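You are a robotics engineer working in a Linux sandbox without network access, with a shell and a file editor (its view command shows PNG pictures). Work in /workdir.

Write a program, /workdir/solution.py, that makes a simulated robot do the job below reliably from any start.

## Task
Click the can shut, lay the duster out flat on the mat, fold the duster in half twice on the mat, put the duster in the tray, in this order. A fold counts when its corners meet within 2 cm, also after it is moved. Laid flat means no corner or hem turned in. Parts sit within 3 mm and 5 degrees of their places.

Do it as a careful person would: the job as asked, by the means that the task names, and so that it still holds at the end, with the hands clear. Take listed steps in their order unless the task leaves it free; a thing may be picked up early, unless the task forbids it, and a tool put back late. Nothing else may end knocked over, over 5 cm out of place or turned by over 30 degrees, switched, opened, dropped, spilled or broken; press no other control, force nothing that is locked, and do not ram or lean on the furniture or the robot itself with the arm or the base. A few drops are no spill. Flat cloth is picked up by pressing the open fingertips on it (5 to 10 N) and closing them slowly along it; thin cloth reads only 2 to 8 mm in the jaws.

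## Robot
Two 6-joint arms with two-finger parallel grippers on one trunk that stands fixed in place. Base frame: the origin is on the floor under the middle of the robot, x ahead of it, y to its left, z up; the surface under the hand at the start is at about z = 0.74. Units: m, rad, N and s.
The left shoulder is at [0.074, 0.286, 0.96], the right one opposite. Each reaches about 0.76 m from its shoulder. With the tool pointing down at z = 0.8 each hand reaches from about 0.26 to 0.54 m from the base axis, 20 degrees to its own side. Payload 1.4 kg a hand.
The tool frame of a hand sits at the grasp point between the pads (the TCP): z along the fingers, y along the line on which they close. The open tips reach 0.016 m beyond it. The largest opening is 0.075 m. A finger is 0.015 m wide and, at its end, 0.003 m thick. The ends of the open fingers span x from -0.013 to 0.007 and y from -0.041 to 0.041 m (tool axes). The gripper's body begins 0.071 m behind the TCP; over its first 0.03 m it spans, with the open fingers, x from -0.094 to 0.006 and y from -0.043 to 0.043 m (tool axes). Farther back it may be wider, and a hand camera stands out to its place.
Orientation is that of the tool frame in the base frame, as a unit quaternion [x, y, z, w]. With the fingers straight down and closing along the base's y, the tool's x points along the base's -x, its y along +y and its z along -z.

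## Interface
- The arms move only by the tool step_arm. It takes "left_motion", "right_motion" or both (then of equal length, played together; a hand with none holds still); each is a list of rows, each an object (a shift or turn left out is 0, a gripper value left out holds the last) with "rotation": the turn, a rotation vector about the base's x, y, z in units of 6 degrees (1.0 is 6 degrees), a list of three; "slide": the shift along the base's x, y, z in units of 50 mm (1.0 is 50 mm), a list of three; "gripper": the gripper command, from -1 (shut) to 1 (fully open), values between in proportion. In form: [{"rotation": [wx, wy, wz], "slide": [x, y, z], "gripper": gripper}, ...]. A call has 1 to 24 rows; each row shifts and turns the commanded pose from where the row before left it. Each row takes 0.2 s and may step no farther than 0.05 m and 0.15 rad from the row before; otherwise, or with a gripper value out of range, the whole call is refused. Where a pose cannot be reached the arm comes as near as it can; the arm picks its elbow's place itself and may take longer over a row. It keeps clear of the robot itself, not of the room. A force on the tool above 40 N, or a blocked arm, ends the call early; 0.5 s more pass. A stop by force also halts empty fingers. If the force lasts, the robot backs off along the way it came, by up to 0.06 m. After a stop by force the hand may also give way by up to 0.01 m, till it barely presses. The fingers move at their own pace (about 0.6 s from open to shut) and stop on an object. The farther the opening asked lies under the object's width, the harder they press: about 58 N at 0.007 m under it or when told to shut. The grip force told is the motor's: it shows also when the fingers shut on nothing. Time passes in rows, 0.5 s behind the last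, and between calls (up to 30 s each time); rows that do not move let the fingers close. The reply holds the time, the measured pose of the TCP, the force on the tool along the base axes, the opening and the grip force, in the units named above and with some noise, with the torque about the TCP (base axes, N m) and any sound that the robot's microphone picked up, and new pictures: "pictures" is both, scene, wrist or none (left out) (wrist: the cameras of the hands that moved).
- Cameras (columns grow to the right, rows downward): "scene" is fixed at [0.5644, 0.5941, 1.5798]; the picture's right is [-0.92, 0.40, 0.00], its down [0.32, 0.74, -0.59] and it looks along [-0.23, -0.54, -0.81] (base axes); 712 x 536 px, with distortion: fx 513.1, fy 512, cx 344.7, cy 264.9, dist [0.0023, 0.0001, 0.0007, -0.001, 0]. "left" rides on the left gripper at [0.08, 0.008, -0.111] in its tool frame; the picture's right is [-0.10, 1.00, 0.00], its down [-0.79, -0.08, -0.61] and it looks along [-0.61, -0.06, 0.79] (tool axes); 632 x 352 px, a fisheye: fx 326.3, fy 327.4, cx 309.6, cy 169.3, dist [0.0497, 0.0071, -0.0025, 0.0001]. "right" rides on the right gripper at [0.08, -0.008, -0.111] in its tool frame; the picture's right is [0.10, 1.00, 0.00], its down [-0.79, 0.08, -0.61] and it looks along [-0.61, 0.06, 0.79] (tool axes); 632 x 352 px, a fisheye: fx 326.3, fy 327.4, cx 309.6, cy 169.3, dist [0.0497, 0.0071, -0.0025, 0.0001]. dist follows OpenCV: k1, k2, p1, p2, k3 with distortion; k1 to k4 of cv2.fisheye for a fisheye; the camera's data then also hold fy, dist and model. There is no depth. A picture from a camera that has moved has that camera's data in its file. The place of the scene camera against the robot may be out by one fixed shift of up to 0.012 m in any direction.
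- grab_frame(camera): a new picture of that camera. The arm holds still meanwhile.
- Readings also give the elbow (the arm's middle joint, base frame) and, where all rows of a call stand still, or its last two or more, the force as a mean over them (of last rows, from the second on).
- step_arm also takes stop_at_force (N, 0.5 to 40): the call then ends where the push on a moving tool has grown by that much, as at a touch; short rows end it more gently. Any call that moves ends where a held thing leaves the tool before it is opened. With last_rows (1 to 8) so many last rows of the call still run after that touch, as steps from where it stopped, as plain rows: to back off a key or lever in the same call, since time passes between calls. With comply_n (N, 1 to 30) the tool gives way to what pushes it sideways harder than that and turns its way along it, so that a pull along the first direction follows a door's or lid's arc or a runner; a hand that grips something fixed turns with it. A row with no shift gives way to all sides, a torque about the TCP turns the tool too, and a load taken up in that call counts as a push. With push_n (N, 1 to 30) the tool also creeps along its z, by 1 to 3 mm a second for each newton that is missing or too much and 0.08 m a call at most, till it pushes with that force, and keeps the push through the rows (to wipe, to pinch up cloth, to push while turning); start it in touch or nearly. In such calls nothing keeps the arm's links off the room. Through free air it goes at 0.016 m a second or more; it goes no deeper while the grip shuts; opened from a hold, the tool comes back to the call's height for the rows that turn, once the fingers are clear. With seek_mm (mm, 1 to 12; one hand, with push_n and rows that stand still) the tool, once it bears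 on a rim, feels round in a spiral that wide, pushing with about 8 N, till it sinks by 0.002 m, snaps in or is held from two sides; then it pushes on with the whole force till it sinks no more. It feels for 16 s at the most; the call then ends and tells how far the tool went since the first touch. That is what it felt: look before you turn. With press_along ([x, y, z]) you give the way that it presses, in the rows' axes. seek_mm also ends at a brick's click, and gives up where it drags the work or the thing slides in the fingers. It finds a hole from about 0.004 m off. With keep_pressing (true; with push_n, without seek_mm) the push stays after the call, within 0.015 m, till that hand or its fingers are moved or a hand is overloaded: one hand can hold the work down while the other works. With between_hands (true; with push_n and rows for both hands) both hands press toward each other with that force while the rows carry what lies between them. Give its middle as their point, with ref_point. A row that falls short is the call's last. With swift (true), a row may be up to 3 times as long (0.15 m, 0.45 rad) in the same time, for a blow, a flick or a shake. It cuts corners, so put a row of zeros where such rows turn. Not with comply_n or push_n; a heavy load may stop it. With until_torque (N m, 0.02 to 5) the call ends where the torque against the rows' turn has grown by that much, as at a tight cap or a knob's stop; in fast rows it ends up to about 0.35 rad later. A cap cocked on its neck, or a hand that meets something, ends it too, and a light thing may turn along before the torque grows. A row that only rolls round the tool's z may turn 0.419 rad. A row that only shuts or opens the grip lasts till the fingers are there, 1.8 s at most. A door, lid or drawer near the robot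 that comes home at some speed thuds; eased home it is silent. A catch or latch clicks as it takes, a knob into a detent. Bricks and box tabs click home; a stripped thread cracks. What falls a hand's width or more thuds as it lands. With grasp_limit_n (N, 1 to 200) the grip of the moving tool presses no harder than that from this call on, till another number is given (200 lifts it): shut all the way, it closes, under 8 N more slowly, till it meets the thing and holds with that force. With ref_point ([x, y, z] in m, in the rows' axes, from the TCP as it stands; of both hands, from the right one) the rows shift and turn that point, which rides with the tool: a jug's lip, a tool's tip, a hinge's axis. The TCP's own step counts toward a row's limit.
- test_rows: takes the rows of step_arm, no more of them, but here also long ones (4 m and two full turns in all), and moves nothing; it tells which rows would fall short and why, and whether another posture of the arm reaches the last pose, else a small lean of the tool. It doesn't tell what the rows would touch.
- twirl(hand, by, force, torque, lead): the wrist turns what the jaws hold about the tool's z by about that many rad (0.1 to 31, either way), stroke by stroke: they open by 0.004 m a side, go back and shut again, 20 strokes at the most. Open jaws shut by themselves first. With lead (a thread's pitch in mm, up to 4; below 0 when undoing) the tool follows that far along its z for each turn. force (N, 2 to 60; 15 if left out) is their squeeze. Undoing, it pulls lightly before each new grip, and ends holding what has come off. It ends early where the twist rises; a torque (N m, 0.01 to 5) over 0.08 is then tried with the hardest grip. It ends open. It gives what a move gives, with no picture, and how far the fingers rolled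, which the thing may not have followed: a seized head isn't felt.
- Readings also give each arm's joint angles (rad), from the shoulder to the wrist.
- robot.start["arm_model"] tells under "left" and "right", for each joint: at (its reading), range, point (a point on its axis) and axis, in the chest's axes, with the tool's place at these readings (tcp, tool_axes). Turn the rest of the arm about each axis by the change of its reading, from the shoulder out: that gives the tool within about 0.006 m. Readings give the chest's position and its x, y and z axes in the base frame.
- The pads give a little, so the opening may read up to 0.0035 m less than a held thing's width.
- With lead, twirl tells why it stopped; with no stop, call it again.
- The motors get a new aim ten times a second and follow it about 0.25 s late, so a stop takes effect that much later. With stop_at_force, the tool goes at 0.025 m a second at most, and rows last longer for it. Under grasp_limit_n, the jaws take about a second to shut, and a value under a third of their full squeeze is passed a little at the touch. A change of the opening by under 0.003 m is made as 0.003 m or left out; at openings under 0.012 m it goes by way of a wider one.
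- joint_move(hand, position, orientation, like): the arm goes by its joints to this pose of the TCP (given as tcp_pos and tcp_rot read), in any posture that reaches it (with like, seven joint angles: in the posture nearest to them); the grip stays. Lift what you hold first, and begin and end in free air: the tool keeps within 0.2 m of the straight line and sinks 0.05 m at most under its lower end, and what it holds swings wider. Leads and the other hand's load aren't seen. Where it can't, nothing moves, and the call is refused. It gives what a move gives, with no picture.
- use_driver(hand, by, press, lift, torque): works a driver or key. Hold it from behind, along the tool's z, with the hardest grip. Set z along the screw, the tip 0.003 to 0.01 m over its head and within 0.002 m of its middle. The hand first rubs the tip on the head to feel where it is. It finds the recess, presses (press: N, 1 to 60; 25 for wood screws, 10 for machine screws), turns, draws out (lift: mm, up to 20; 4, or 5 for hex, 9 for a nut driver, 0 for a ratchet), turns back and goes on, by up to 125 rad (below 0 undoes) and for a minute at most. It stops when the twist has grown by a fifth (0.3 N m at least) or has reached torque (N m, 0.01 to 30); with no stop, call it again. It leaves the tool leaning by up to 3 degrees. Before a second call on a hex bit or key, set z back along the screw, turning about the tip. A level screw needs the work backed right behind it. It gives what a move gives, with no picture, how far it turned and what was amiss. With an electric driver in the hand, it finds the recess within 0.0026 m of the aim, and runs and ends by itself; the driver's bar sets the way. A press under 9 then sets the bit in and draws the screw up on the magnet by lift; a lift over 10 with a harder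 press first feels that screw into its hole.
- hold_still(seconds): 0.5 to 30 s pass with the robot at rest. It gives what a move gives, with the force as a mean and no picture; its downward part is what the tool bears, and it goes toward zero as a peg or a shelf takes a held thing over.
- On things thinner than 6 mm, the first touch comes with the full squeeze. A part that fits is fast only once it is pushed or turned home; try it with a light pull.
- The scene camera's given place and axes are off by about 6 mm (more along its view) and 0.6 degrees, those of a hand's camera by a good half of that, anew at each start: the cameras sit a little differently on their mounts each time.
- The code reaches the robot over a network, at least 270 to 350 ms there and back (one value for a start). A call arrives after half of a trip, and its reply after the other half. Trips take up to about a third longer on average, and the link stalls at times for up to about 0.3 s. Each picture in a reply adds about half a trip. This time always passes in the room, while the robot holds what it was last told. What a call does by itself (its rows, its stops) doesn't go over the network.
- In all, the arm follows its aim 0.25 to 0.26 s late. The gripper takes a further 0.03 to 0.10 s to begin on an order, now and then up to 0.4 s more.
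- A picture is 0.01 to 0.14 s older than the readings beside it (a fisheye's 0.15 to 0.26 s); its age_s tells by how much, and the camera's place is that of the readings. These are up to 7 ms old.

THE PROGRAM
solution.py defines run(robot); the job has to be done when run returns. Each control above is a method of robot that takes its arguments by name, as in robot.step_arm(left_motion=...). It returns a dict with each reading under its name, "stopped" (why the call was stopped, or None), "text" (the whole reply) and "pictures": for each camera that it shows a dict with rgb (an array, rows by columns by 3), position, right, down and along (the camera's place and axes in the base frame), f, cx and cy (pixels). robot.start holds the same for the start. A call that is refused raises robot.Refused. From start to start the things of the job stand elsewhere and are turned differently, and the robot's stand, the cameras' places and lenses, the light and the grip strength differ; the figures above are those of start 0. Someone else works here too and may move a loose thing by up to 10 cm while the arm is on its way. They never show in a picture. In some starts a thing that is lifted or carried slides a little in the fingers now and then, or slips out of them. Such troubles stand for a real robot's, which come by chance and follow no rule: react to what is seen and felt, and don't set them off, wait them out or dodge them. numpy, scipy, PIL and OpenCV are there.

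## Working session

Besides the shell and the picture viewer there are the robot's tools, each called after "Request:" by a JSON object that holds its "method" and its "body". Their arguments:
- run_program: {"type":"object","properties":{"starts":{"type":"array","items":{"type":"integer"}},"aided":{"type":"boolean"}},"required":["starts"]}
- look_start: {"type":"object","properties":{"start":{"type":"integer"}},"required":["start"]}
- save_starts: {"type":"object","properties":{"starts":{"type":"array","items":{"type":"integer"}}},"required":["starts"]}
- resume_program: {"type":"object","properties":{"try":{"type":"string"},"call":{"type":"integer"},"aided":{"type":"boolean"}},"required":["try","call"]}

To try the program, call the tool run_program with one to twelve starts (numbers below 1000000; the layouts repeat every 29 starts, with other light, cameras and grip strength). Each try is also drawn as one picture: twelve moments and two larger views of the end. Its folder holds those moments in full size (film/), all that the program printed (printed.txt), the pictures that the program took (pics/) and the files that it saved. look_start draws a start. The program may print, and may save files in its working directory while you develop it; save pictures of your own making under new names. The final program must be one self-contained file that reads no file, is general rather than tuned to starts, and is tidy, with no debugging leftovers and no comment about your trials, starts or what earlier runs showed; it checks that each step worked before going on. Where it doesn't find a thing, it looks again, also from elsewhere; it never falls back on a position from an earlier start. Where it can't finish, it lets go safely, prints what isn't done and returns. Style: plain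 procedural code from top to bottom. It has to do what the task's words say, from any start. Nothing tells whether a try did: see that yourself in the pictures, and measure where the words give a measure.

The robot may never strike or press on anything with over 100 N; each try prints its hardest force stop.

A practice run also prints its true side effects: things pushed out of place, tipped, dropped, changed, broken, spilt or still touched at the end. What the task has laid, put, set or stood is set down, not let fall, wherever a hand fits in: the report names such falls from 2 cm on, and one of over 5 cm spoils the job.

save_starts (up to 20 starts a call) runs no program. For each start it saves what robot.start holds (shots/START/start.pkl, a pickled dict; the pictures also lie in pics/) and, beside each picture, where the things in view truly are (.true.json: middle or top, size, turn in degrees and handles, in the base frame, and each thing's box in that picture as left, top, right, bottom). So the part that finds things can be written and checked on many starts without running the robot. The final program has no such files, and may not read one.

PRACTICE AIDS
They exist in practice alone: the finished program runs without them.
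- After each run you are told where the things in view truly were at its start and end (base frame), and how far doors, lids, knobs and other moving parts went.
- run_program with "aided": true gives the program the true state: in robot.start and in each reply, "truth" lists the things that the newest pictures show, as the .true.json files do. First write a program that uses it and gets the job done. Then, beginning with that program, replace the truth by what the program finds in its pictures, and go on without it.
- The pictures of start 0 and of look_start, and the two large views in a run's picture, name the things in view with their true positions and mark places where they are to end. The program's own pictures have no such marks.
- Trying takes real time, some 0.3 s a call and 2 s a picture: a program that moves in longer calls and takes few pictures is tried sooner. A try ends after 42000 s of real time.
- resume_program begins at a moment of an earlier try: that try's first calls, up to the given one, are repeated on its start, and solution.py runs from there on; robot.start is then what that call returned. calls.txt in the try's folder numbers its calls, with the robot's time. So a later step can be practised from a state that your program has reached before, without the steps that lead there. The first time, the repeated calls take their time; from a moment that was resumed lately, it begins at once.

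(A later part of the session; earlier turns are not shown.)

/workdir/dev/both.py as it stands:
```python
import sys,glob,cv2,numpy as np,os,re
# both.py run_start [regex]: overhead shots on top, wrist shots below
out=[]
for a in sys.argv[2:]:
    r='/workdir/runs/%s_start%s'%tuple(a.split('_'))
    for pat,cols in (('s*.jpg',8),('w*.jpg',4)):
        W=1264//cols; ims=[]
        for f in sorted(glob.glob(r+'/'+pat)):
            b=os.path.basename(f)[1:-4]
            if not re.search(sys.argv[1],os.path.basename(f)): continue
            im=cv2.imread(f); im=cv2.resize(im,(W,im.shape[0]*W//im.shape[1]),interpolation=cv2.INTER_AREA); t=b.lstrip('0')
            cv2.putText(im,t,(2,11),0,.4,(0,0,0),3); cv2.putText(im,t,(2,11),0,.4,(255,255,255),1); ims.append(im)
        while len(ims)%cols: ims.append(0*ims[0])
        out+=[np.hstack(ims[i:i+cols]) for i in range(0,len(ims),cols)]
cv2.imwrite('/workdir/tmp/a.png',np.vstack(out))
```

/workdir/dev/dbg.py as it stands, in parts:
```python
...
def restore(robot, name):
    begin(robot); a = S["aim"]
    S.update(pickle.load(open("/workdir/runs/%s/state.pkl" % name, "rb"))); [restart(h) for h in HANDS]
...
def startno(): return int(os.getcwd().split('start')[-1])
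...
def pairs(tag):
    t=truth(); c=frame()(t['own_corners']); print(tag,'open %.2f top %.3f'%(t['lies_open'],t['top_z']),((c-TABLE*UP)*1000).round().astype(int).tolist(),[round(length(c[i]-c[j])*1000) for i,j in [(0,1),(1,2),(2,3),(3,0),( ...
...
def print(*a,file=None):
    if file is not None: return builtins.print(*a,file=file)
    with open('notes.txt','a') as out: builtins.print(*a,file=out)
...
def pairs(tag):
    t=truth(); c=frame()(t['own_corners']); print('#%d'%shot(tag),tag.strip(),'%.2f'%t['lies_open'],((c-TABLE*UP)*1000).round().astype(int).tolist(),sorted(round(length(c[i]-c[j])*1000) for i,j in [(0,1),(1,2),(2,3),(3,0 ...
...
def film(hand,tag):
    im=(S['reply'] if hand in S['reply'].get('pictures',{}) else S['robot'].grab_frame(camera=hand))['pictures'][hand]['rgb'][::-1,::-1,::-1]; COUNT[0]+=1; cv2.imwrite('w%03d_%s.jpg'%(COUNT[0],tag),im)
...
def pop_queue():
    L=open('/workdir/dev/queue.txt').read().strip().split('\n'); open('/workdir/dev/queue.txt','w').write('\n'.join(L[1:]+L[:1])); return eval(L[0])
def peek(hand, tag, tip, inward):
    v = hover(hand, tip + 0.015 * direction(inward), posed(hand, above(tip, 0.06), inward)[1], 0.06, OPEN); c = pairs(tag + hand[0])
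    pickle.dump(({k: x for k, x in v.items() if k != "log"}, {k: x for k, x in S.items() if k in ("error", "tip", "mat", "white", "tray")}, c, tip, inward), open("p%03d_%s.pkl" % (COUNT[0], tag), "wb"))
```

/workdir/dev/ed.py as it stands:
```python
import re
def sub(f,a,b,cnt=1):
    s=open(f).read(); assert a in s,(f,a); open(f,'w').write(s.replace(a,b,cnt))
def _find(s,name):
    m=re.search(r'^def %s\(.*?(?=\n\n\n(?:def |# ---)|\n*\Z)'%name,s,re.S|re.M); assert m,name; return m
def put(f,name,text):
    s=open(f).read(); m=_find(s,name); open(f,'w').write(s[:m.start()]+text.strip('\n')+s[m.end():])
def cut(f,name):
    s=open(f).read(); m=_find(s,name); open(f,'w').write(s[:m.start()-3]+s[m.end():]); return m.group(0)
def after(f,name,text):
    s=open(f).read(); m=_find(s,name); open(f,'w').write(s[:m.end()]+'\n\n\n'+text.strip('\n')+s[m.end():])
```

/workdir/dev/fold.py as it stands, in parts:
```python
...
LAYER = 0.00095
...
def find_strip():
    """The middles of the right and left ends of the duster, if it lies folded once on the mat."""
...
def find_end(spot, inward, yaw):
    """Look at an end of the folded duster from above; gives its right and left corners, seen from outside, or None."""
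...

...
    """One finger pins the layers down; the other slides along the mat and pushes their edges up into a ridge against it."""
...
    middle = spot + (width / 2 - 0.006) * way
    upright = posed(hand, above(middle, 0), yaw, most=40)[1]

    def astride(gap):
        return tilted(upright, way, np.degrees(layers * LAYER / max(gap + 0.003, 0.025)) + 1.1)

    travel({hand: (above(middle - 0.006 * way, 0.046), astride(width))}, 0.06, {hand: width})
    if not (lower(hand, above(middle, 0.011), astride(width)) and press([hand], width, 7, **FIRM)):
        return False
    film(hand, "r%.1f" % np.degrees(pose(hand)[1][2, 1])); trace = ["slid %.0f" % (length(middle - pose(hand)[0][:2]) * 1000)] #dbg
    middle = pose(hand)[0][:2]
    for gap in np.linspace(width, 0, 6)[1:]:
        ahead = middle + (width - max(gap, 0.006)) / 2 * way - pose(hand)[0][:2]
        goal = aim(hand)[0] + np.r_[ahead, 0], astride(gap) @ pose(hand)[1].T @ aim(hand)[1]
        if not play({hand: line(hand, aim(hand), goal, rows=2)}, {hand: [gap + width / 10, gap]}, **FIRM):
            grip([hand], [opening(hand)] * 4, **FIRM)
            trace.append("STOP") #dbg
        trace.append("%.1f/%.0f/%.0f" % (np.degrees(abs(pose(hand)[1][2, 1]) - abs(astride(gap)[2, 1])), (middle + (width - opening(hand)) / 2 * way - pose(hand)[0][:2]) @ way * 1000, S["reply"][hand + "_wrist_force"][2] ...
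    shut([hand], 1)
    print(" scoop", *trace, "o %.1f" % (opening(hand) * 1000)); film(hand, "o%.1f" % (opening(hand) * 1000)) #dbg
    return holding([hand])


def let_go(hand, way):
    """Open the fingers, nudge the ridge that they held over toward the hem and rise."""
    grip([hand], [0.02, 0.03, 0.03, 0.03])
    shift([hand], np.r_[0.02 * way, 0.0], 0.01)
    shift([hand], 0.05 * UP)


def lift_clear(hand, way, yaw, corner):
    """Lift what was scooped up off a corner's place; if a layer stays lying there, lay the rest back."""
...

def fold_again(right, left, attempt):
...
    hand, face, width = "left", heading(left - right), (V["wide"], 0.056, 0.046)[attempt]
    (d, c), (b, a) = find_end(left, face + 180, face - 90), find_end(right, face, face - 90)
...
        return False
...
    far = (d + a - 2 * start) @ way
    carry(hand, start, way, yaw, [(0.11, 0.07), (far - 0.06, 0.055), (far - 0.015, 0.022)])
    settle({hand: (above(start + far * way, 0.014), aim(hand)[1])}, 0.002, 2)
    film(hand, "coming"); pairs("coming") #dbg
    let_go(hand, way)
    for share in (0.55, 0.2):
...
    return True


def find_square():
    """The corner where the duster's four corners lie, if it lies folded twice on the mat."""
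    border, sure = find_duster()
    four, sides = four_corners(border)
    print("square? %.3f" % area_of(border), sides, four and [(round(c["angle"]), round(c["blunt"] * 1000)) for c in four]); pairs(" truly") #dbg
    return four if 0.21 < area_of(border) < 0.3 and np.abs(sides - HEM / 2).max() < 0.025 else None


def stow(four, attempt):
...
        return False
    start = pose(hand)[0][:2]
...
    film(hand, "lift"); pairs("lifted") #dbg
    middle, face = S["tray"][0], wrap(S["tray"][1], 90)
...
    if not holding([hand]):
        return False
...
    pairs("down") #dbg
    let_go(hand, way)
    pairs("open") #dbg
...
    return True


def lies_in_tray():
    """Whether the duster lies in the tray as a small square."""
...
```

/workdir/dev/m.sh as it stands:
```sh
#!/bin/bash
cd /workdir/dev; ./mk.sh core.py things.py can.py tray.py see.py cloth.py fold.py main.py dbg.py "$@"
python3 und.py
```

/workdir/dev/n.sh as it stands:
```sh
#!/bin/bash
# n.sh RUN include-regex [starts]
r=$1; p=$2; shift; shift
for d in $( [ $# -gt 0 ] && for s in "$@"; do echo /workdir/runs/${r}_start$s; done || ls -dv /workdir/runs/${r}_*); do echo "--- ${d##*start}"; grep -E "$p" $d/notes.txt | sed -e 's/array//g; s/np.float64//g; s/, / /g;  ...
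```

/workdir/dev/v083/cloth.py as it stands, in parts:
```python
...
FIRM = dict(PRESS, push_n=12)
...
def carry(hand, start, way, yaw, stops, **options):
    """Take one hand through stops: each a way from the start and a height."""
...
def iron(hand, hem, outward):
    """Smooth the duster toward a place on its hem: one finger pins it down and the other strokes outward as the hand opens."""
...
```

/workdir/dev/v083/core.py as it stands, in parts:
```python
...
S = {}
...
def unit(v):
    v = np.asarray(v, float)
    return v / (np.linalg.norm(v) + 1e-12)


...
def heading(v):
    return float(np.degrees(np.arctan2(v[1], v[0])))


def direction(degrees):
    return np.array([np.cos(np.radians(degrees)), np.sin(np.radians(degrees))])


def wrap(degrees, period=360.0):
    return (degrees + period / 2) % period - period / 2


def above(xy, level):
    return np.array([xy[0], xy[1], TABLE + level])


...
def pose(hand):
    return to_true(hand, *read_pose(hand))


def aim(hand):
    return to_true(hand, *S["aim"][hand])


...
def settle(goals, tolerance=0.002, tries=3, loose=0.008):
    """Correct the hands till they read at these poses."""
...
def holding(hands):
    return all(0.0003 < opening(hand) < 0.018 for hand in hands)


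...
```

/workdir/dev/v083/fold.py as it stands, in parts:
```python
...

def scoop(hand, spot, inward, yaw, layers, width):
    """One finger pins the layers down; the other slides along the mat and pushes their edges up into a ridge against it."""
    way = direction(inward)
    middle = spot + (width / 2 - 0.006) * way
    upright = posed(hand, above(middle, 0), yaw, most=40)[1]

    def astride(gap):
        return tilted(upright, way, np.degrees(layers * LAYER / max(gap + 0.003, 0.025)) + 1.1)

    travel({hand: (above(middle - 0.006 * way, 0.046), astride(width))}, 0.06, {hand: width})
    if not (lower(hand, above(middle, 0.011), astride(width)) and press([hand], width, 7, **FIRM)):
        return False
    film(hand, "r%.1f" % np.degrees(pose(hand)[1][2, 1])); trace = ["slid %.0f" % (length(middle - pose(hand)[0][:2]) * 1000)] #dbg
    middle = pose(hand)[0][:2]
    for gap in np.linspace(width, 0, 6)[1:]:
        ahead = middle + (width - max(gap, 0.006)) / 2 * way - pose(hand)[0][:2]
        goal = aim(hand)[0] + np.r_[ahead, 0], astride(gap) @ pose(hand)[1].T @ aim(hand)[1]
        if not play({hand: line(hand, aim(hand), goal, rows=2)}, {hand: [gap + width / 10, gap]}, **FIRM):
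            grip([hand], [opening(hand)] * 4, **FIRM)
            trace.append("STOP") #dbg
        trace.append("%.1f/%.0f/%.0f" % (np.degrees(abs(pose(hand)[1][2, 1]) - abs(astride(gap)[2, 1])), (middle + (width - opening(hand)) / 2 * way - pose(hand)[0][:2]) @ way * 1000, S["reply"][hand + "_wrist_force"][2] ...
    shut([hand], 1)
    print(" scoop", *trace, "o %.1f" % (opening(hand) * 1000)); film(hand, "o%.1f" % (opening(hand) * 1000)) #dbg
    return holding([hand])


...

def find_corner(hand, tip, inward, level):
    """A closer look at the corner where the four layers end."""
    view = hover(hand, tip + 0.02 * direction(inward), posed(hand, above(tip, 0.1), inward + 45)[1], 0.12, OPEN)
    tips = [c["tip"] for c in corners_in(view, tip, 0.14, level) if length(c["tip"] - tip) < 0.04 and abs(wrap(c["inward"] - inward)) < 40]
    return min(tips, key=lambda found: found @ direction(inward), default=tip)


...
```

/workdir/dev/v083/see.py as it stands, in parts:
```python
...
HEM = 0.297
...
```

View /workdir/tmp/a.png

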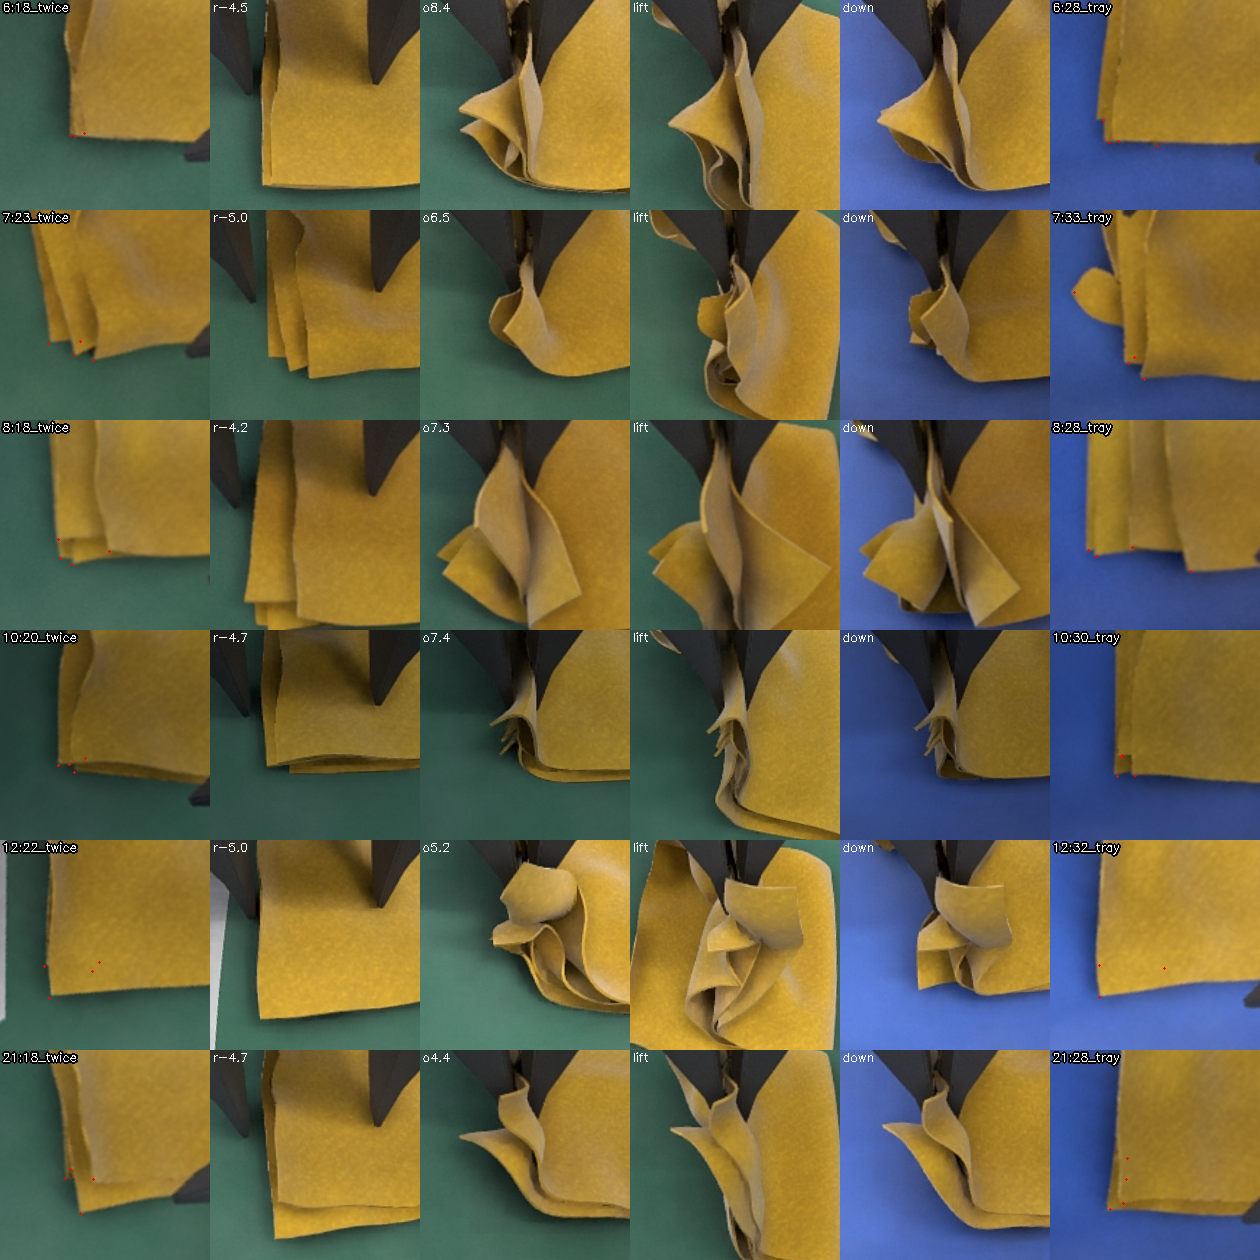

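```bash
cd /workdir/dev; mkdir -p v083; cp core.py things.py can.py tray.py see.py cloth.py fold.py main.py v083/; cat > /tmp/p.py <<'EOF'
exec(open('ed.py').read())
put('fold.py','fold_again','''def fold_again(right, left, attempt):
    """Scoop up the strip's left end, carry it over onto the right end and smooth its hem out."""
    hand, face, width = "left", heading(left - right), (V["wide"], 0.056, 0.046)[attempt]
    (d, c), (b, a) = find_end(left, face + 180, face - 90), find_end(right, face, face - 90)
    yaw, way, spot = heading(c - d), unit(a - d), d + (0.42, 0.3, 0.5)[attempt] * (c - d)
    if not (scoop(hand, spot, yaw, 2, width) and lift_clear(hand, way, yaw, d + 0.025 * direction(yaw - 45))):
        return False
    start, yaw = spot + (width - 0.012) * direction(yaw - 90), 2 * heading(way) + 180 - yaw
    far = (d + a - 2 * start) @ way
    carry(hand, start, way, yaw, [(0.11, 0.07), (far - 0.06, 0.055), (far - 0.015, 0.022)])
    settle({hand: (above(start + far * way, 0.014), aim(hand)[1])}, 0.002, 2)
    film(hand, "coming"); pairs("coming") #dbg
    let_go(hand, way)
    for share in (0.55, 0.2):
        iron(hand, a + share * (b - a), heading(way))
    peek("right", "twice", a, face - 45) #dbg
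    return True''')
sub('fold.py','def scoop(hand, spot, inward, yaw, layers, width):','def scoop(hand, spot, yaw, layers, width):')
sub('fold.py','''    way = direction(inward)
    middle = spot''','''    way = direction(yaw - 90)
    middle = spot''')
put('fold.py','stow','''def stow(four, attempt):
    """Take the folded duster by its closed left side, so that its corners stay untouched, and draw it over the rim into the tray."""
    hand, width = "left", (V["swide"], 0.056, 0.046)[attempt]
    face, spot = heading(four[2]["tip"] - four[3]["tip"]), (four[2]["tip"] + four[3]["tip"]) / 2
    near, far = find_end(spot, face - 90, face)
    face, spot = heading(far - near), (near + far) / 2
    if not scoop(hand, spot, face, 4, width):
        return False
    start = pose(hand)[0][:2]
    carry(hand, start, direction(face + 90), face, [(-0.01, 0.03), (0.0, V["high"]), (0.05, V["high"])])
    film(hand, "lift"); pairs("lifted") #dbg
    middle, face = S["tray"][0], wrap(S["tray"][1], 90)
    way = direction(face + 90)
    carry(hand, middle, way, face, [(-0.16, V["high"]), (-0.06, V["high"])])
    film(hand, "rim"); pairs("rim") #dbg
    if not holding([hand]):
        return False
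    carry(hand, middle, way, face, [(-0.02, 0.05), (0.015, 0.025), (0.035, 0.014)])
    pairs("down") #dbg
    let_go(hand, way)
    pairs("open") #dbg
    iron(hand, middle + 0.07 * way, face + 90)
    peek(hand, "tray", middle + HEM / 8 ** 0.5 * direction(face - 135), face + 45) #dbg
    return True''')
cut('fold.py','find_corner')
EOF
python3 /tmp/p.py
cat > e45.py <<'EOF'
V={}; LIMIT=9999; ROUNDS=1
def setup(): pass
def run(robot):
    restore(robot, "080_start%d" % startno()); V.update(wide=0.046, swide=0.04, high=0.065)
    S["tray"]=(np.array([0.442,0.479]),0.0)
    if fold_again(*find_strip(), 0):
        stow(find_square(), 0); lies_in_tray()
EOF
./m.sh e45.py; cat tray.py
```

```text
dups ['play', 'run', 'report', 'pairs']


# ---------------------------------------------------------------- the tray

def wall_grip(tray, wall, along, flip, lean):
    """The hand's pose on one of the tray's walls."""
    middle, turn = tray
    xy = middle + (TRAY_SIDE / 2 - 0.003) * direction(turn + wall) + along * direction(turn + wall + 90)
    return above(xy, 0.013), tool(turn + wall + flip, lean)


def slide_tray(tray, goal, posts):
    """Slide the tray by one wall; gives the hand's poses at the start and the end, or None."""
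    hand = "left"
    goal = goal[0], tray[1] + wrap(goal[1] - tray[1], 90)

    def cost(choice):
        poses = [wall_grip(place, *choice) for place in (tray, goal)]
        return (abs(choice[1]) * 10 + abs(choice[3]) / 20 + 30 * max(0, 0.3 - min(margin(hand, *p) for p in poses))
                + sum(abs(wrap(heading(-R[:, 0]) - heading(p - shoulder(hand)))) / 180 for p, R in poses)
                + 150 * max(0, 0.03 - min(clearance(hand_points(*p, 0.045), posts) for p in poses)))

    choice = min(((wall, along, flip, lean) for wall in (0, 90, 180, 270) for along in (-0.06, 0, 0.06)
                  for flip in (-90, 90) for lean in (0, 10, 20)), key=cost)
    p, R = wall_grip(tray, *choice)
    travel({hand: (p + 0.035 * UP, R)}, widths={hand: 0.045})
    settle({hand: (p + 0.03 * UP, R)}, 0.004)
    if not (shift([hand], -0.028 * UP, 0.005, stop_at_force=8) and settle({hand: (p, R)}, 0.003)):
        return None
    grip([hand], [0], grasp_limit_n=25)
    if not 0.0015 < opening(hand) < 0.012:
        return None
    before, off = pose(hand), aim(hand)[0] - pose(hand)[0]
    rows = int(max(length(goal[0] - tray[0]) / 0.015, abs(goal[1] - tray[1]) / 4)) + 1
    path = [wall_grip((tray[0] + t * (goal[0] - tray[0]), tray[1] + t * (goal[1] - tray[1])), *choice) for t in np.arange(1, rows + 1) / rows]
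    play({hand: [(q + off * UP, Q) for q, Q in path] + [None] * 2})
    settle({hand: path[-1]}, 0.004, 1)
    return before, pose(hand)


def move_tray(goal, posts, tolerance):
    """Bring the tray to a place, looking after each slide. The place that it came from is kept."""
    slid = None
    for attempt in range(5):
        tray = search_tray()
        if tray is None:
            park()
            continue
        if slid and "tray_home" not in S:
            (p0, R0), (p1, R1) = slid
            back = R0 @ R1.T
            S["tray_home"] = p0[:2] + back[:2, :2] @ (tray[0] - p1[:2]), tray[1] + heading(back[:, 0])
        S["tray"], place = tray, goal(tray)
        if length(place[0] - tray[0]) < tolerance and abs(wrap(place[1] - tray[1], 90)) < 6:
            return True
        if attempt < 4:
            slid = slide_tray(tray, place, posts)
            grip(["left"], [0.045] * 2, grasp_limit_n=200)
            shift(["left"], 0.06 * UP, 0.02)
            park()
    return False


def clear_mat():
    """Slide the tray off the mat, to its left."""
    x, y, turn, _, half = S["mat"]
    return move_tray(lambda tray: (np.array([np.clip(tray[0][0], x - 0.05, 0.5), y + half + 0.145]), np.degrees(turn)), np.zeros((0, 3)), 0.015)
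```

Request:
{"method": "resume_program", "body": {"try": "080_start21", "call": 151, "aided": true}}

```text
start 21: the program ran to its end; ended at 532 s after 82 calls; force stops 0; side effects: none; picture: runs/084_start21/film.png
truly, at the start (base frame, m): wax can middle [0.376, -0.226, 0.759], turned 168.0 degrees; wax can lid middle [0.322, -0.085, 0.746], turned -122.0 degrees; duster middle [0.544, -0.151, 0.762], its own corners [[0.505, -0.119, 0.741], [0.457, -0.181, 0.756], [0.578, -0.111, 0.757], [0.607, -0.052, 0.745]], 21% lying open; mat top [0.41, 0.155, 0.74], turned -90.0 degrees; tray top [0.441, 0.404, 0.744], turned -129.0 degrees; crayon middle [0.321, -0.311, 0.748], turned -20.0 degrees; blue shorts middle [0.425, -0.575, 0.766], its own corners (two of the hem, then the upper outer ends) [[0.453, -0.498, 0.741], [0.461, -0.675, 0.741], [0.42, -0.564, 0.761], [0.45, -0.555, 0.768]], the middle of its top edge [0.465, -0.504, 0.765], 21% lying open; tray middle [0.441, 0.404, 0.755], turned -129.0 degrees
truly, at the end (base frame, m): wax can middle [0.376, -0.226, 0.759], turned 168.0 degrees; wax can lid middle [0.376, -0.226, 0.777], turned -159.0 degrees; duster middle [0.438, 0.459, 0.749], its own corners [[0.374, 0.389, 0.749], [0.372, 0.382, 0.747], [0.366, 0.383, 0.745], [0.372, 0.399, 0.751]], 26% lying open; mat top [0.41, 0.155, 0.74], turned -90.0 degrees; tray top [0.442, 0.479, 0.744], turned -90.0 degrees; tray middle [0.442, 0.479, 0.755], turned -90.0 degrees; crayon middle [0.321, -0.311, 0.748], turned -20.0 degrees; blue shorts middle [0.425, -0.575, 0.766], its own corners (two of the hem, then the upper outer ends) [[0.453, -0.498, 0.741], [0.461, -0.675, 0.741], [0.42, -0.564, 0.761], [0.45,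 -0.555, 0.768]], the middle of its top edge [0.465, -0.504, 0.765], 21% lying open
```

```bash
cd /workdir/dev; R=$(ls ../runs | tail -1 | cut -c1-3); echo $R; ./n.sh $R . ; python3 both.py . ${R}_21
```

```text
084
--- 21
strip? 0.488 [0.294 0.144 0.3 0.144] [94 5 86 5 92 5 92 5]|#1 truly 0.52 [[316 9 3] [307 10 1] [329 292 5] [332 300 9]] [9 9]| end [[0.33 0.302] [0.481 0.292]]| end [[0.454 -0.003] [0.309 0.009]]| scoop slid 1 -1.1/5/12 -0.9/5/16 -1.1/7/14 0.3/1/15 0.4/-1/14 o 5.7| behind 0.00 seen 0.38|#5 lifted 0.38 [[316 14 3] [308 15 1] [332 226 72] [341 232 73]] [8 11]|#7 coming 0.25 [[316 13 4] [307 15 1] [319 54 38] [328 67 33]] [62 65]|#8 twicer 0.26 [[315 31 2] [314 31 6] [312 31 4] [308 33 1]] [7 8]|square? 0.240 [0.141 0.145 0.141 0.154] [95 5 89 5 95 2 84 6]|#9 truly 0.26 [[315 31 2] [314 31 6] [312 31 4] [308 33 1]] [7 8]| end [[0.322 0.173] [0.488 0.15 ]]| scoop slid 2 -1.2/5/9 -1.4/8/12 -0.7/6/14 2.1/-6/15 1.1/-6/12 o 4.2|#13 lifted 0.18 [[323 91 2] [326 93 5] [316 93 1] [326 102 7]] [12 15]|#15 rim 0.19 [[370 319 2] [363 320 1] [373 321 7] [370 330 13]] [16 17]|#16 down 0.22 [[368 396 7] [362 396 5] [369 403 9] [367 413 11]] [17 19]|#17 open 0.26 [[368 395 7] [362 395 5] [369 402 9] [367 412 11]] [17 19]|#18 trayl 0.26 [[369 383 7] [363 384 5] [371 390 9] [369 400 11]] [17 18]|tray? 0.256 [0.149 0.137 0.151 0.149] [0.001 -0.019]|#19 stowed 0.26 [[369 383 7] [363 384 5] [371 390 9] [369 400 11]] [17 18]|
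```

View /workdir/tmp/a.png

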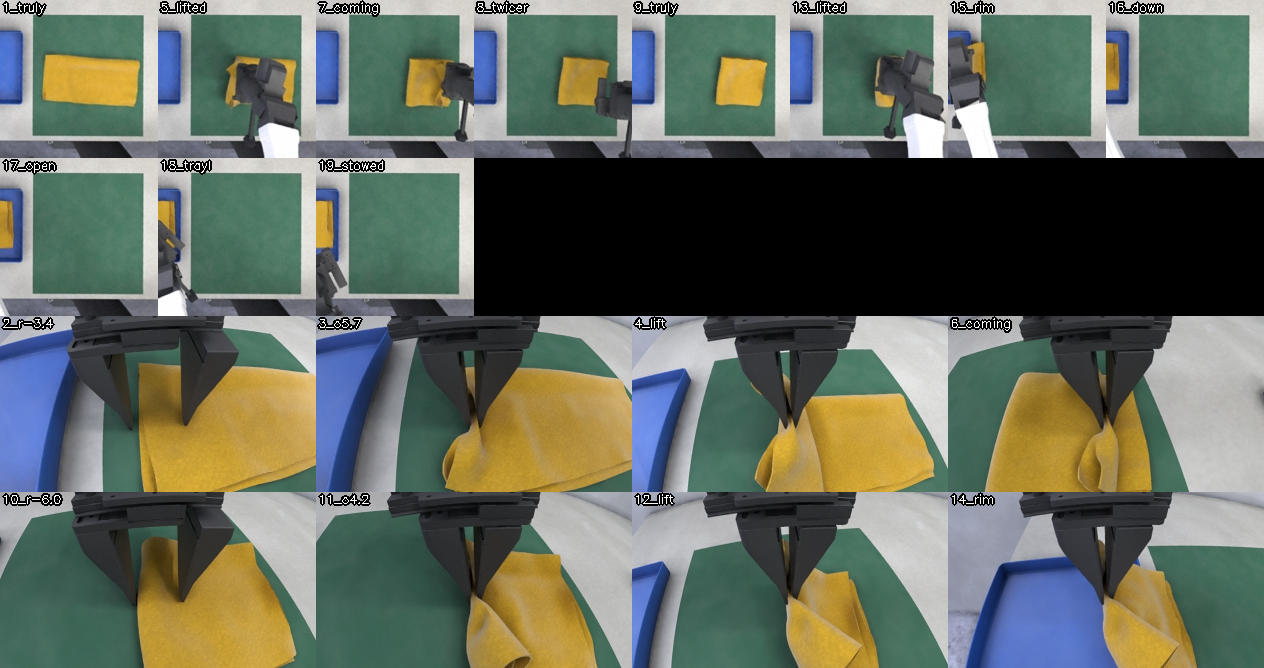

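```bash
cd /workdir/dev; grep -n "park" ../runs/084_start21/log.txt | cut -c1-40; T=$(grep park ../runs/084_start21/log.txt | sed -n 2p | cut -d' ' -f1); ./callat.sh 084_start21 $T
cat > /tmp/p.py <<'EOF'
exec(open('ed.py').read())
sub('fold.py','def scoop(hand, spot, yaw, layers, width):','def scoop(hand, spot, yaw, step, width):')
sub('fold.py','np.degrees(layers * LAYER / max(gap + 0.003, 0.025)) + 1.1','np.degrees(step / max(gap + 0.003, 0.025)) + 1.1')
sub('fold.py','scoop(hand, spot, yaw, 2, width)','scoop(hand, spot, yaw, 2 * LAYER, width)')
sub('fold.py','''scoop(hand, spot, face, 4, width):
        return False
''','''scoop(hand, spot, face, V["step"], width):
        return False
    pairs("scooped") #dbg
''')
EOF
python3 /tmp/p.py
cat > e46.py <<'EOF'
V={}; LIMIT=9999; ROUNDS=1
def setup(): pass
def run(robot):
    restore(robot, "080_start%d" % startno()); V.update(pop_queue()); print(V); FIRM["push_n"]=V["push"]
    S["tray"]=(np.array([0.442,0.479]),0.0)
    stow(find_square(), 0)
EOF
cat > queue.txt <<'EOF'
dict(swide=0.04, high=0.065, step=0.001, push=12)
dict(swide=0.056, high=0.055, step=0.002, push=12)
dict(swide=0.032, high=0.055, step=0.001, push=7)
EOF
./m.sh e46.py
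```

```text
1:383 travel<park l [223 409 233] d[-3  
34:463 travel<park l [220 412 229] d[ 0 
61:528 travel<park l [224 408 231] d[-4 
193 463.0 s step_arm;194 463.4 s grab_frame;195 464.8 s grab_frame;
dups ['play', 'run', 'report', 'pairs']
```

Request:
{"method": "resume_program", "body": {"try": "084_start21", "call": 193, "aided": true}}

```text
start 21: the program ran to its end; ended at 534 s after 43 calls; force stops 0; side effects: none; picture: runs/085_start21/film.png
truly, at the start (base frame, m): wax can middle [0.376, -0.226, 0.759], turned 168.0 degrees; wax can lid middle [0.322, -0.085, 0.746], turned -122.0 degrees; duster middle [0.544, -0.151, 0.762], its own corners [[0.505, -0.119, 0.741], [0.457, -0.181, 0.756], [0.578, -0.111, 0.757], [0.607, -0.052, 0.745]], 21% lying open; mat top [0.41, 0.155, 0.74], turned -90.0 degrees; tray top [0.441, 0.404, 0.744], turned -129.0 degrees; crayon middle [0.321, -0.311, 0.748], turned -20.0 degrees; blue shorts middle [0.425, -0.575, 0.766], its own corners (two of the hem, then the upper outer ends) [[0.453, -0.498, 0.741], [0.461, -0.675, 0.741], [0.42, -0.564, 0.761], [0.45, -0.555, 0.768]], the middle of its top edge [0.465, -0.504, 0.765], 21% lying open; tray middle [0.441, 0.404, 0.755], turned -129.0 degrees
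truly, at the end (base frame, m): wax can middle [0.376, -0.226, 0.759], turned 168.0 degrees; wax can lid middle [0.376, -0.226, 0.777], turned -159.0 degrees; duster middle [0.439, 0.448, 0.749], its own corners [[0.39, 0.37, 0.755], [0.381, 0.371, 0.747], [0.374, 0.371, 0.745], [0.387, 0.379, 0.76]], 27% lying open; mat top [0.41, 0.155, 0.74], turned -90.0 degrees; tray top [0.442, 0.479, 0.744], turned -90.0 degrees; tray middle [0.442, 0.479, 0.755], turned -90.0 degrees; crayon middle [0.321, -0.311, 0.748], turned -20.0 degrees; blue shorts middle [0.425, -0.575, 0.766], its own corners (two of the hem, then the upper outer ends) [[0.453, -0.498, 0.741], [0.461, -0.675, 0.741], [0.42, -0.564, 0.761], [0.45, -0.555, 0.768]], the middle of its top edge [0.465, -0.504, 0.765], 21% lying open
```

Request:
{"method": "resume_program", "body": {"try": "084_start21", "call": 193, "aided": true}}

```text
start 21: the program ran to its end; ended at 529 s after 39 calls; force stops 0; side effects: none; picture: runs/086_start21/film.png
truly, at the start (base frame, m): wax can middle [0.376, -0.226, 0.759], turned 168.0 degrees; wax can lid middle [0.322, -0.085, 0.746], turned -122.0 degrees; duster middle [0.544, -0.151, 0.762], its own corners [[0.505, -0.119, 0.741], [0.457, -0.181, 0.756], [0.578, -0.111, 0.757], [0.607, -0.052, 0.745]], 21% lying open; mat top [0.41, 0.155, 0.74], turned -90.0 degrees; tray top [0.441, 0.404, 0.744], turned -129.0 degrees; crayon middle [0.321, -0.311, 0.748], turned -20.0 degrees; blue shorts middle [0.425, -0.575, 0.766], its own corners (two of the hem, then the upper outer ends) [[0.453, -0.498, 0.741], [0.461, -0.675, 0.741], [0.42, -0.564, 0.761], [0.45, -0.555, 0.768]], the middle of its top edge [0.465, -0.504, 0.765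], 21% lying open; tray middle [0.441, 0.404, 0.755], turned -129.0 degrees
truly, at the end (base frame, m): wax can middle [0.376, -0.226, 0.759], turned 168.0 degrees; wax can lid middle [0.376, -0.226, 0.777], turned -159.0 degrees; duster middle [0.44, 0.463, 0.75], its own corners [[0.38, 0.389, 0.749], [0.38, 0.389, 0.747], [0.371, 0.382, 0.745], [0.379, 0.396, 0.752]], 26% lying open; mat top [0.41, 0.155, 0.74], turned -90.0 degrees; tray top [0.442, 0.479, 0.744], turned -90.0 degrees; tray middle [0.442, 0.479, 0.755], turned -90.0 degrees; crayon middle [0.321, -0.311, 0.748], turned -20.0 degrees; blue shorts middle [0.425, -0.575, 0.766], its own corners (two of the hem, then the upper outer ends) [[0.453, -0.498, 0.741], [0.461, -0.675, 0.741], [0.42, -0.564, 0.761], [0.45, -0.555, 0.768]], the middle of its top edge [0.465, -0.504, 0.765], 21% lying open
```

Request:
{"method": "resume_program", "body": {"try": "084_start21", "call": 193, "aided": true}}

```text
start 21: the program ran to its end; ended at 525 s after 38 calls; force stops 0; side effects: none; picture: runs/087_start21/film.png
truly, at the start (base frame, m): wax can middle [0.376, -0.226, 0.759], turned 168.0 degrees; wax can lid middle [0.322, -0.085, 0.746], turned -122.0 degrees; duster middle [0.544, -0.151, 0.762], its own corners [[0.505, -0.119, 0.741], [0.457, -0.181, 0.756], [0.578, -0.111, 0.757], [0.607, -0.052, 0.745]], 21% lying open; mat top [0.41, 0.155, 0.74], turned -90.0 degrees; tray top [0.441, 0.404, 0.744], turned -129.0 degrees; crayon middle [0.321, -0.311, 0.748], turned -20.0 degrees; blue shorts middle [0.425, -0.575, 0.766], its own corners (two of the hem, then the upper outer ends) [[0.453, -0.498, 0.741], [0.461, -0.675, 0.741], [0.42, -0.564, 0.761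], [0.45, -0.555, 0.768]], the middle of its top edge [0.465, -0.504, 0.765], 21% lying open; tray middle [0.441, 0.404, 0.755], turned -129.0 degrees
truly, at the end (base frame, m): wax can middle [0.376, -0.226, 0.759], turned 168.0 degrees; wax can lid middle [0.376, -0.226, 0.777], turned -159.0 degrees; duster middle [0.435, 0.461, 0.749], its own corners [[0.363, 0.399, 0.748], [0.366, 0.39, 0.746], [0.359, 0.391, 0.745], [0.366, 0.401, 0.75]], 27% lying open; mat top [0.41, 0.155, 0.74], turned -90.0 degrees; tray top [0.442, 0.479, 0.744], turned -90.0 degrees; tray middle [0.442, 0.479, 0.755], turned -90.0 degrees; crayon middle [0.321, -0.311, 0.748], turned -20.0 degrees; blue shorts middle [0.425, -0.575, 0.766], its own corners (two of the hem, then the upper outer ends) [[0.453, -0.498, 0.741], [0.461, -0.675, 0.741], [0.42, -0.564, 0.761], [0.45, -0.555, 0.768]], the middle of its top edge [0.465, -0.504, 0.765], 21% lying open
```

```bash
cd /workdir/dev; for R in 085 086 087; do ./n.sh $R 'swide|scoop|lifted|down|trayl|rim'; done; python3 both.py '^w' 085_21 086_21 087_21
```

```text
--- 21
{'swide': 0.04 'high': 0.065 'step': 0.001 'push': 12}| scoop slid 7 0.6/1/11 0.4/1/12 STOP -1.1/7/6 STOP -0.2/7/9 -0.3/8/12 o 3.1|#4 scooped 0.24 [[317 29 6] [313 30 2] [306 32 1] [321 37 8]] [12 17]|#6 lifted 0.20 [[337 84 2] [343 85 6] [330 86 1] [345 93 9]] [14 18]|#8 rim 0.21 [[377 299 1] [384 300 2] [391 301 5] [392 310 8]] [15 20]|#9 down 0.24 [[374 374 5] [381 375 8] [389 379 12] [386 389 14]] [17 21]|#11 trayl 0.27 [[387 370 15] [378 371 7] [371 371 5] [384 379 20]] [19 21]|
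--- 21
{'swide': 0.056 'high': 0.055 'step': 0.002 'push': 12}| scoop slid 1 0.3/3/13 0.2/4/14 -0.4/1/14 STOP 0.9/-1/6 0.5/2/10 o 3.9|#4 scooped 0.20 [[315 33 2] [313 33 3] [308 35 1] [317 36 6]] [7 10]|#6 lifted 0.17 [[327 90 2] [325 91 4] [319 92 1] [328 94 6]] [8 10]|#8 rim 0.19 [[370 319 1] [378 324 5] [379 325 3] [383 327 9]] [11 16]|#9 down 0.21 [[367 397 5] [375 405 9] [375 405 7] [378 410 11]] [12 18]|#11 trayl 0.26 [[368 382 5] [377 389 9] [377 389 7] [376 396 12]] [12 18]|
--- 21
{'swide': 0.032 'high': 0.055 'step': 0.001 'push': 7}| scoop slid 1 0.5/-1/8 0.7/0/10 -0.1/1/11 -0.7/1/6 -0.8/3/8 o 4.2|#4 scooped 0.23 [[314 32 2] [307 34 1] [310 42 4] [311 44 6]] [12 13]|#6 lifted 0.19 [[317 108 2] [311 110 1] [314 118 3] [315 121 6]] [13 14]|#8 rim 0.19 [[363 321 2] [356 323 1] [360 328 8] [361 330 12]] [14 14]|#9 down 0.21 [[360 402 6] [353 403 5] [357 411 9] [360 414 11]] [13 14]|#11 trayl 0.27 [[363 390 6] [356 391 5] [360 399 8] [363 401 10]] [12 13]|
```

View /workdir/tmp/a.png

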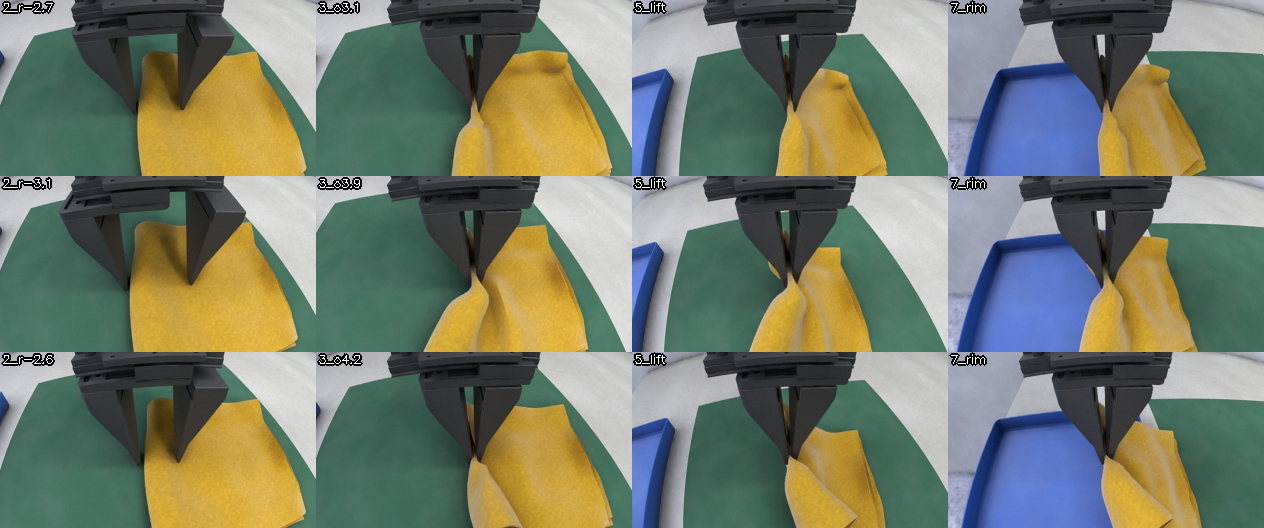

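```bash
cd /workdir/dev; sed -n 3,11p ../runs/085_start21/log.txt | cut -c1-95; cat > /tmp/p.py <<'EOF'
exec(open('ed.py').read())
sub('fold.py','(0.035, 0.014)])','(0.04, 0.012), (0.04 - V["back"], 0.008)])')
sub('fold.py','''    near, far = find_end(spot, face - 90, face)
''','''    if V["crease"]: iron(hand, spot + 0.005 * direction(face + 90), face + 90); pairs("creased") #dbg
    near, far = find_end(spot, face - 90, face)
''')
EOF
python3 /tmp/p.py
cat > queue.txt <<'EOF'
dict(swide=0.05, high=0.055, step=0.002, push=9, back=0.016, crease=0)
dict(swide=0.05, high=0.055, step=0.0038, push=12, back=0.0, crease=1)
dict(swide=0.05, high=0.09, step=0.0028, push=9, back=0.008, crease=0)
EOF
./m.sh e46.py
```

```text
473 travel<scoop l [404 156  48] d[ 0 -1 -2] y-9 p-0 r-2.3 f[-1  0  1] o40.0   stops so far: 1,
475 lower<scoop l [403 151  34] d[ 0 -2 -3] y-8 p-1 r-2.2 f[0 0 1] o40.0   stops so far: 1, the
476 settle<lower l [402 149  28] d[ 0 -3 -2] y-8 p0 r-2.4 f[2 1 2] o40.0   stops so far: 1, the
478 lower<scoop l [404 148  14] d[-2 -2 -3] y-8 p1 r-2.4 f[0 0 1] o40.0   stops so far: 1, the 
479 settle<lower l [400 149   9] d[ 1 -3 -1] y-8 p-1 r-2.3 f[-3  2  2] o40.0   stops so far: 1,
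480 settle<lower l [401 149   9] d[ 3 -3  1] y-8 p-0 r-2.5 f[-1  1 -1] o40.0   stops so far: 1,
482 settle<lower l [406 147  11] d[-1 -2  0] y-8 p0 r-2.6 f[ 0  0 -1] o40.0   stops so far: 1, 
484 press<scoop l [409 145   0] d[ -4   0 -24] y-8 p1 r-2.7 f[-2  2 11] o39.8   stops so far: 1
486 scoop<stow l [409 142   0] d[ -4   0 -24] y-8 p-0 r-3.3 f[-3  3 11] o31.7   stops so far: 1
dups ['play', 'run', 'report', 'pairs']
```

Request:
{"method": "resume_program", "body": {"try": "084_start21", "call": 193, "aided": true}}

```text
start 21: the program ran to its end; ended at 529 s after 39 calls; force stops 0; side effects: none; picture: runs/088_start21/film.png
truly, at the start (base frame, m): wax can middle [0.376, -0.226, 0.759], turned 168.0 degrees; wax can lid middle [0.322, -0.085, 0.746], turned -122.0 degrees; duster middle [0.544, -0.151, 0.762], its own corners [[0.505, -0.119, 0.741], [0.457, -0.181, 0.756], [0.578, -0.111, 0.757], [0.607, -0.052, 0.745]], 21% lying open; mat top [0.41, 0.155, 0.74], turned -90.0 degrees; tray top [0.441, 0.404, 0.744], turned -129.0 degrees; crayon middle [0.321, -0.311, 0.748], turned -20.0 degrees; blue shorts middle [0.425, -0.575, 0.766], its own corners (two of the hem, then the upper outer ends) [[0.453, -0.498, 0.741], [0.461, -0.675, 0.741], [0.42, -0.564, 0.761], [0.45, -0.555, 0.768]], the middle of its top edge [0.465, -0.504, 0.765], 21% lying open; tray middle [0.441, 0.404, 0.755], turned -129.0 degrees
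truly, at the end (base frame, m): wax can middle [0.376, -0.226, 0.759], turned 168.0 degrees; wax can lid middle [0.376, -0.226, 0.777], turned -159.0 degrees; duster middle [0.439, 0.452, 0.749], its own corners [[0.377, 0.377, 0.748], [0.377, 0.377, 0.747], [0.372, 0.377, 0.745], [0.371, 0.389, 0.75]], 26% lying open; mat top [0.41, 0.155, 0.74], turned -90.0 degrees; tray top [0.442, 0.479, 0.744], turned -90.0 degrees; tray middle [0.442, 0.479, 0.755], turned -90.0 degrees; crayon middle [0.321, -0.311, 0.748], turned -20.0 degrees; blue shorts middle [0.425, -0.575, 0.766], its own corners (two of the hem, then the upper outer ends) [[0.453, -0.498, 0.741], [0.461, -0.675, 0.741], [0.42, -0.564, 0.761], [0.45, -0.555, 0.768]], the middle of its top edge [0.465, -0.504, 0.765], 21% lying open
```

Request:
{"method": "resume_program", "body": {"try": "084_start21", "call": 193, "aided": true}}

```text
start 21: the program ran to its end; ended at 539 s after 44 calls; force stops 0; side effects: none; picture: runs/089_start21/film.png
truly, at the start (base frame, m): wax can middle [0.376, -0.226, 0.759], turned 168.0 degrees; wax can lid middle [0.322, -0.085, 0.746], turned -122.0 degrees; duster middle [0.544, -0.151, 0.762], its own corners [[0.505, -0.119, 0.741], [0.457, -0.181, 0.756], [0.578, -0.111, 0.757], [0.607, -0.052, 0.745]], 21% lying open; mat top [0.41, 0.155, 0.74], turned -90.0 degrees; tray top [0.441, 0.404, 0.744], turned -129.0 degrees; crayon middle [0.321, -0.311, 0.748], turned -20.0 degrees; blue shorts middle [0.425, -0.575, 0.766], its own corners (two of the hem, then the upper outer ends) [[0.453, -0.498, 0.741], [0.461, -0.675, 0.741], [0.42, -0.564, 0.761], [0.45, -0.555, 0.768]], the middle of its top edge [0.465, -0.504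, 0.765], 21% lying open; tray middle [0.441, 0.404, 0.755], turned -129.0 degrees
truly, at the end (base frame, m): wax can middle [0.376, -0.226, 0.759], turned 168.0 degrees; wax can lid middle [0.376, -0.226, 0.777], turned -159.0 degrees; duster middle [0.441, 0.477, 0.749], its own corners [[0.377, 0.405, 0.75], [0.373, 0.405, 0.747], [0.367, 0.405, 0.745], [0.371, 0.419, 0.753]], 25% lying open; mat top [0.41, 0.155, 0.74], turned -90.0 degrees; tray top [0.442, 0.479, 0.744], turned -90.0 degrees; tray middle [0.442, 0.479, 0.755], turned -90.0 degrees; crayon middle [0.321, -0.311, 0.748], turned -20.0 degrees; blue shorts middle [0.425, -0.575, 0.766], its own corners (two of the hem, then the upper outer ends) [[0.453, -0.498, 0.741], [0.461, -0.675, 0.741], [0.42, -0.564, 0.761], [0.45, -0.555, 0.768]], the middle of its top edge [0.465, -0.504, 0.765], 21% lying open
```

Request:
{"method": "resume_program", "body": {"try": "084_start21", "call": 193, "aided": true}}

```text
start 21: the program ran to its end; ended at 527 s after 38 calls; force stops 0; side effects: none; picture: runs/090_start21/film.png
truly, at the start (base frame, m): wax can middle [0.376, -0.226, 0.759], turned 168.0 degrees; wax can lid middle [0.322, -0.085, 0.746], turned -122.0 degrees; duster middle [0.544, -0.151, 0.762], its own corners [[0.505, -0.119, 0.741], [0.457, -0.181, 0.756], [0.578, -0.111, 0.757], [0.607, -0.052, 0.745]], 21% lying open; mat top [0.41, 0.155, 0.74], turned -90.0 degrees; tray top [0.441, 0.404, 0.744], turned -129.0 degrees; crayon middle [0.321, -0.311, 0.748], turned -20.0 degrees; blue shorts middle [0.425, -0.575, 0.766], its own corners (two of the hem, then the upper outer ends) [[0.453, -0.498, 0.741], [0.461, -0.675, 0.741], [0.42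, -0.564, 0.761], [0.45, -0.555, 0.768]], the middle of its top edge [0.465, -0.504, 0.765], 21% lying open; tray middle [0.441, 0.404, 0.755], turned -129.0 degrees
truly, at the end (base frame, m): wax can middle [0.376, -0.226, 0.759], turned 168.0 degrees; wax can lid middle [0.376, -0.226, 0.777], turned -159.0 degrees; duster middle [0.439, 0.473, 0.749], its own corners [[0.366, 0.41, 0.749], [0.371, 0.402, 0.747], [0.366, 0.402, 0.745], [0.365, 0.416, 0.75]], 26% lying open; mat top [0.41, 0.155, 0.74], turned -90.0 degrees; tray top [0.442, 0.479, 0.744], turned -90.0 degrees; tray middle [0.442, 0.479, 0.755], turned -90.0 degrees; crayon middle [0.321, -0.311, 0.748], turned -20.0 degrees; blue shorts middle [0.425, -0.575, 0.766], its own corners (two of the hem, then the upper outer ends) [[0.453, -0.498, 0.741], [0.461, -0.675, 0.741], [0.42, -0.564, 0.761], [0.45, -0.555, 0.768]], the middle of its top edge [0.465, -0.504, 0.765], 21% lying open
```

```bash
cd /workdir/dev; for R in 088 089 090; do ./n.sh $R 'swide|scoop|lifted|down|trayl|rim|creased'; done; python3 both.py '^w.*(r-|o[0-9]|rim)' 088_21 089_21 090_21
```

```text
--- 21
{'swide': 0.05 'high': 0.055 'step': 0.002 'push': 9 'back': 0.016 'crease': 0}| scoop slid 1 0.2/1/10 0.7/1/11 STOP 0.6/1/3 -0.6/3/6 -0.2/5/7 o 3.9|#4 scooped 0.22 [[313 32 2] [311 32 4] [306 34 1] [313 36 6]] [7 9]|#6 lifted 0.19 [[326 90 2] [324 90 3] [319 92 1] [325 94 6]] [7 8]|#8 rim 0.20 [[374 314 5] [376 316 2] [370 317 1] [374 320 10]] [9 10]|#9 down 0.23 [[374 388 8] [369 388 5] [374 389 7] [370 396 10]] [9 9]|#11 trayl 0.26 [[374 377 8] [374 377 7] [369 377 5] [368 389 10]] [14 14]|
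--- 21
{'swide': 0.05 'high': 0.055 'step': 0.0038 'push': 12 'back': 0.0 'crease': 1}|#2 creased 0.26 [[313 20 2] [313 21 6] [311 21 4] [306 23 1]] [8 9]| scoop slid 0 -1.2/5/13 -1.0/4/16 -1.6/7/13 1.4/0/14 1.7/-9/11 o 9.1|#5 scooped 0.23 [[308 7 2] [307 7 5] [301 9 1] [307 18 7]] [12 12]|#7 lifted 0.19 [[322 69 5] [321 70 2] [313 72 1] [321 81 7]] [12 13]|#9 rim 0.20 [[378 312 5] [376 314 2] [368 315 1] [373 322 11]] [13 13]|#10 down 0.24 [[364 398 5] [373 399 10] [370 400 7] [369 410 11]] [12 14]|#12 trayl 0.25 [[374 405 10] [370 405 7] [364 405 5] [368 419 13]] [16 17]|
--- 21
{'swide': 0.05 'high': 0.09 'step': 0.0028 'push': 9 'back': 0.008 'crease': 0}| scoop slid 1 -0.4/4/12 0.1/2/10 -0.8/3/11 0.3/-1/10 0.7/-0/9 o 4.2|#4 scooped 0.22 [[310 37 2] [308 39 3] [303 40 1] [309 42 6]] [8 8]|#6 lifted 0.14 [[329 130 2] [322 133 1] [326 134 4] [325 137 6]] [8 9]|#8 rim 0.15 [[371 345 10] [367 349 19] [366 349 21] [364 355 3]] [17 19]|#9 down 0.22 [[367 407 7] [362 407 5] [363 415 9] [362 415 8]] [9 9]|#11 trayl 0.26 [[368 402 7] [363 402 5] [363 410 9] [362 416 10]] [15 16]|
```

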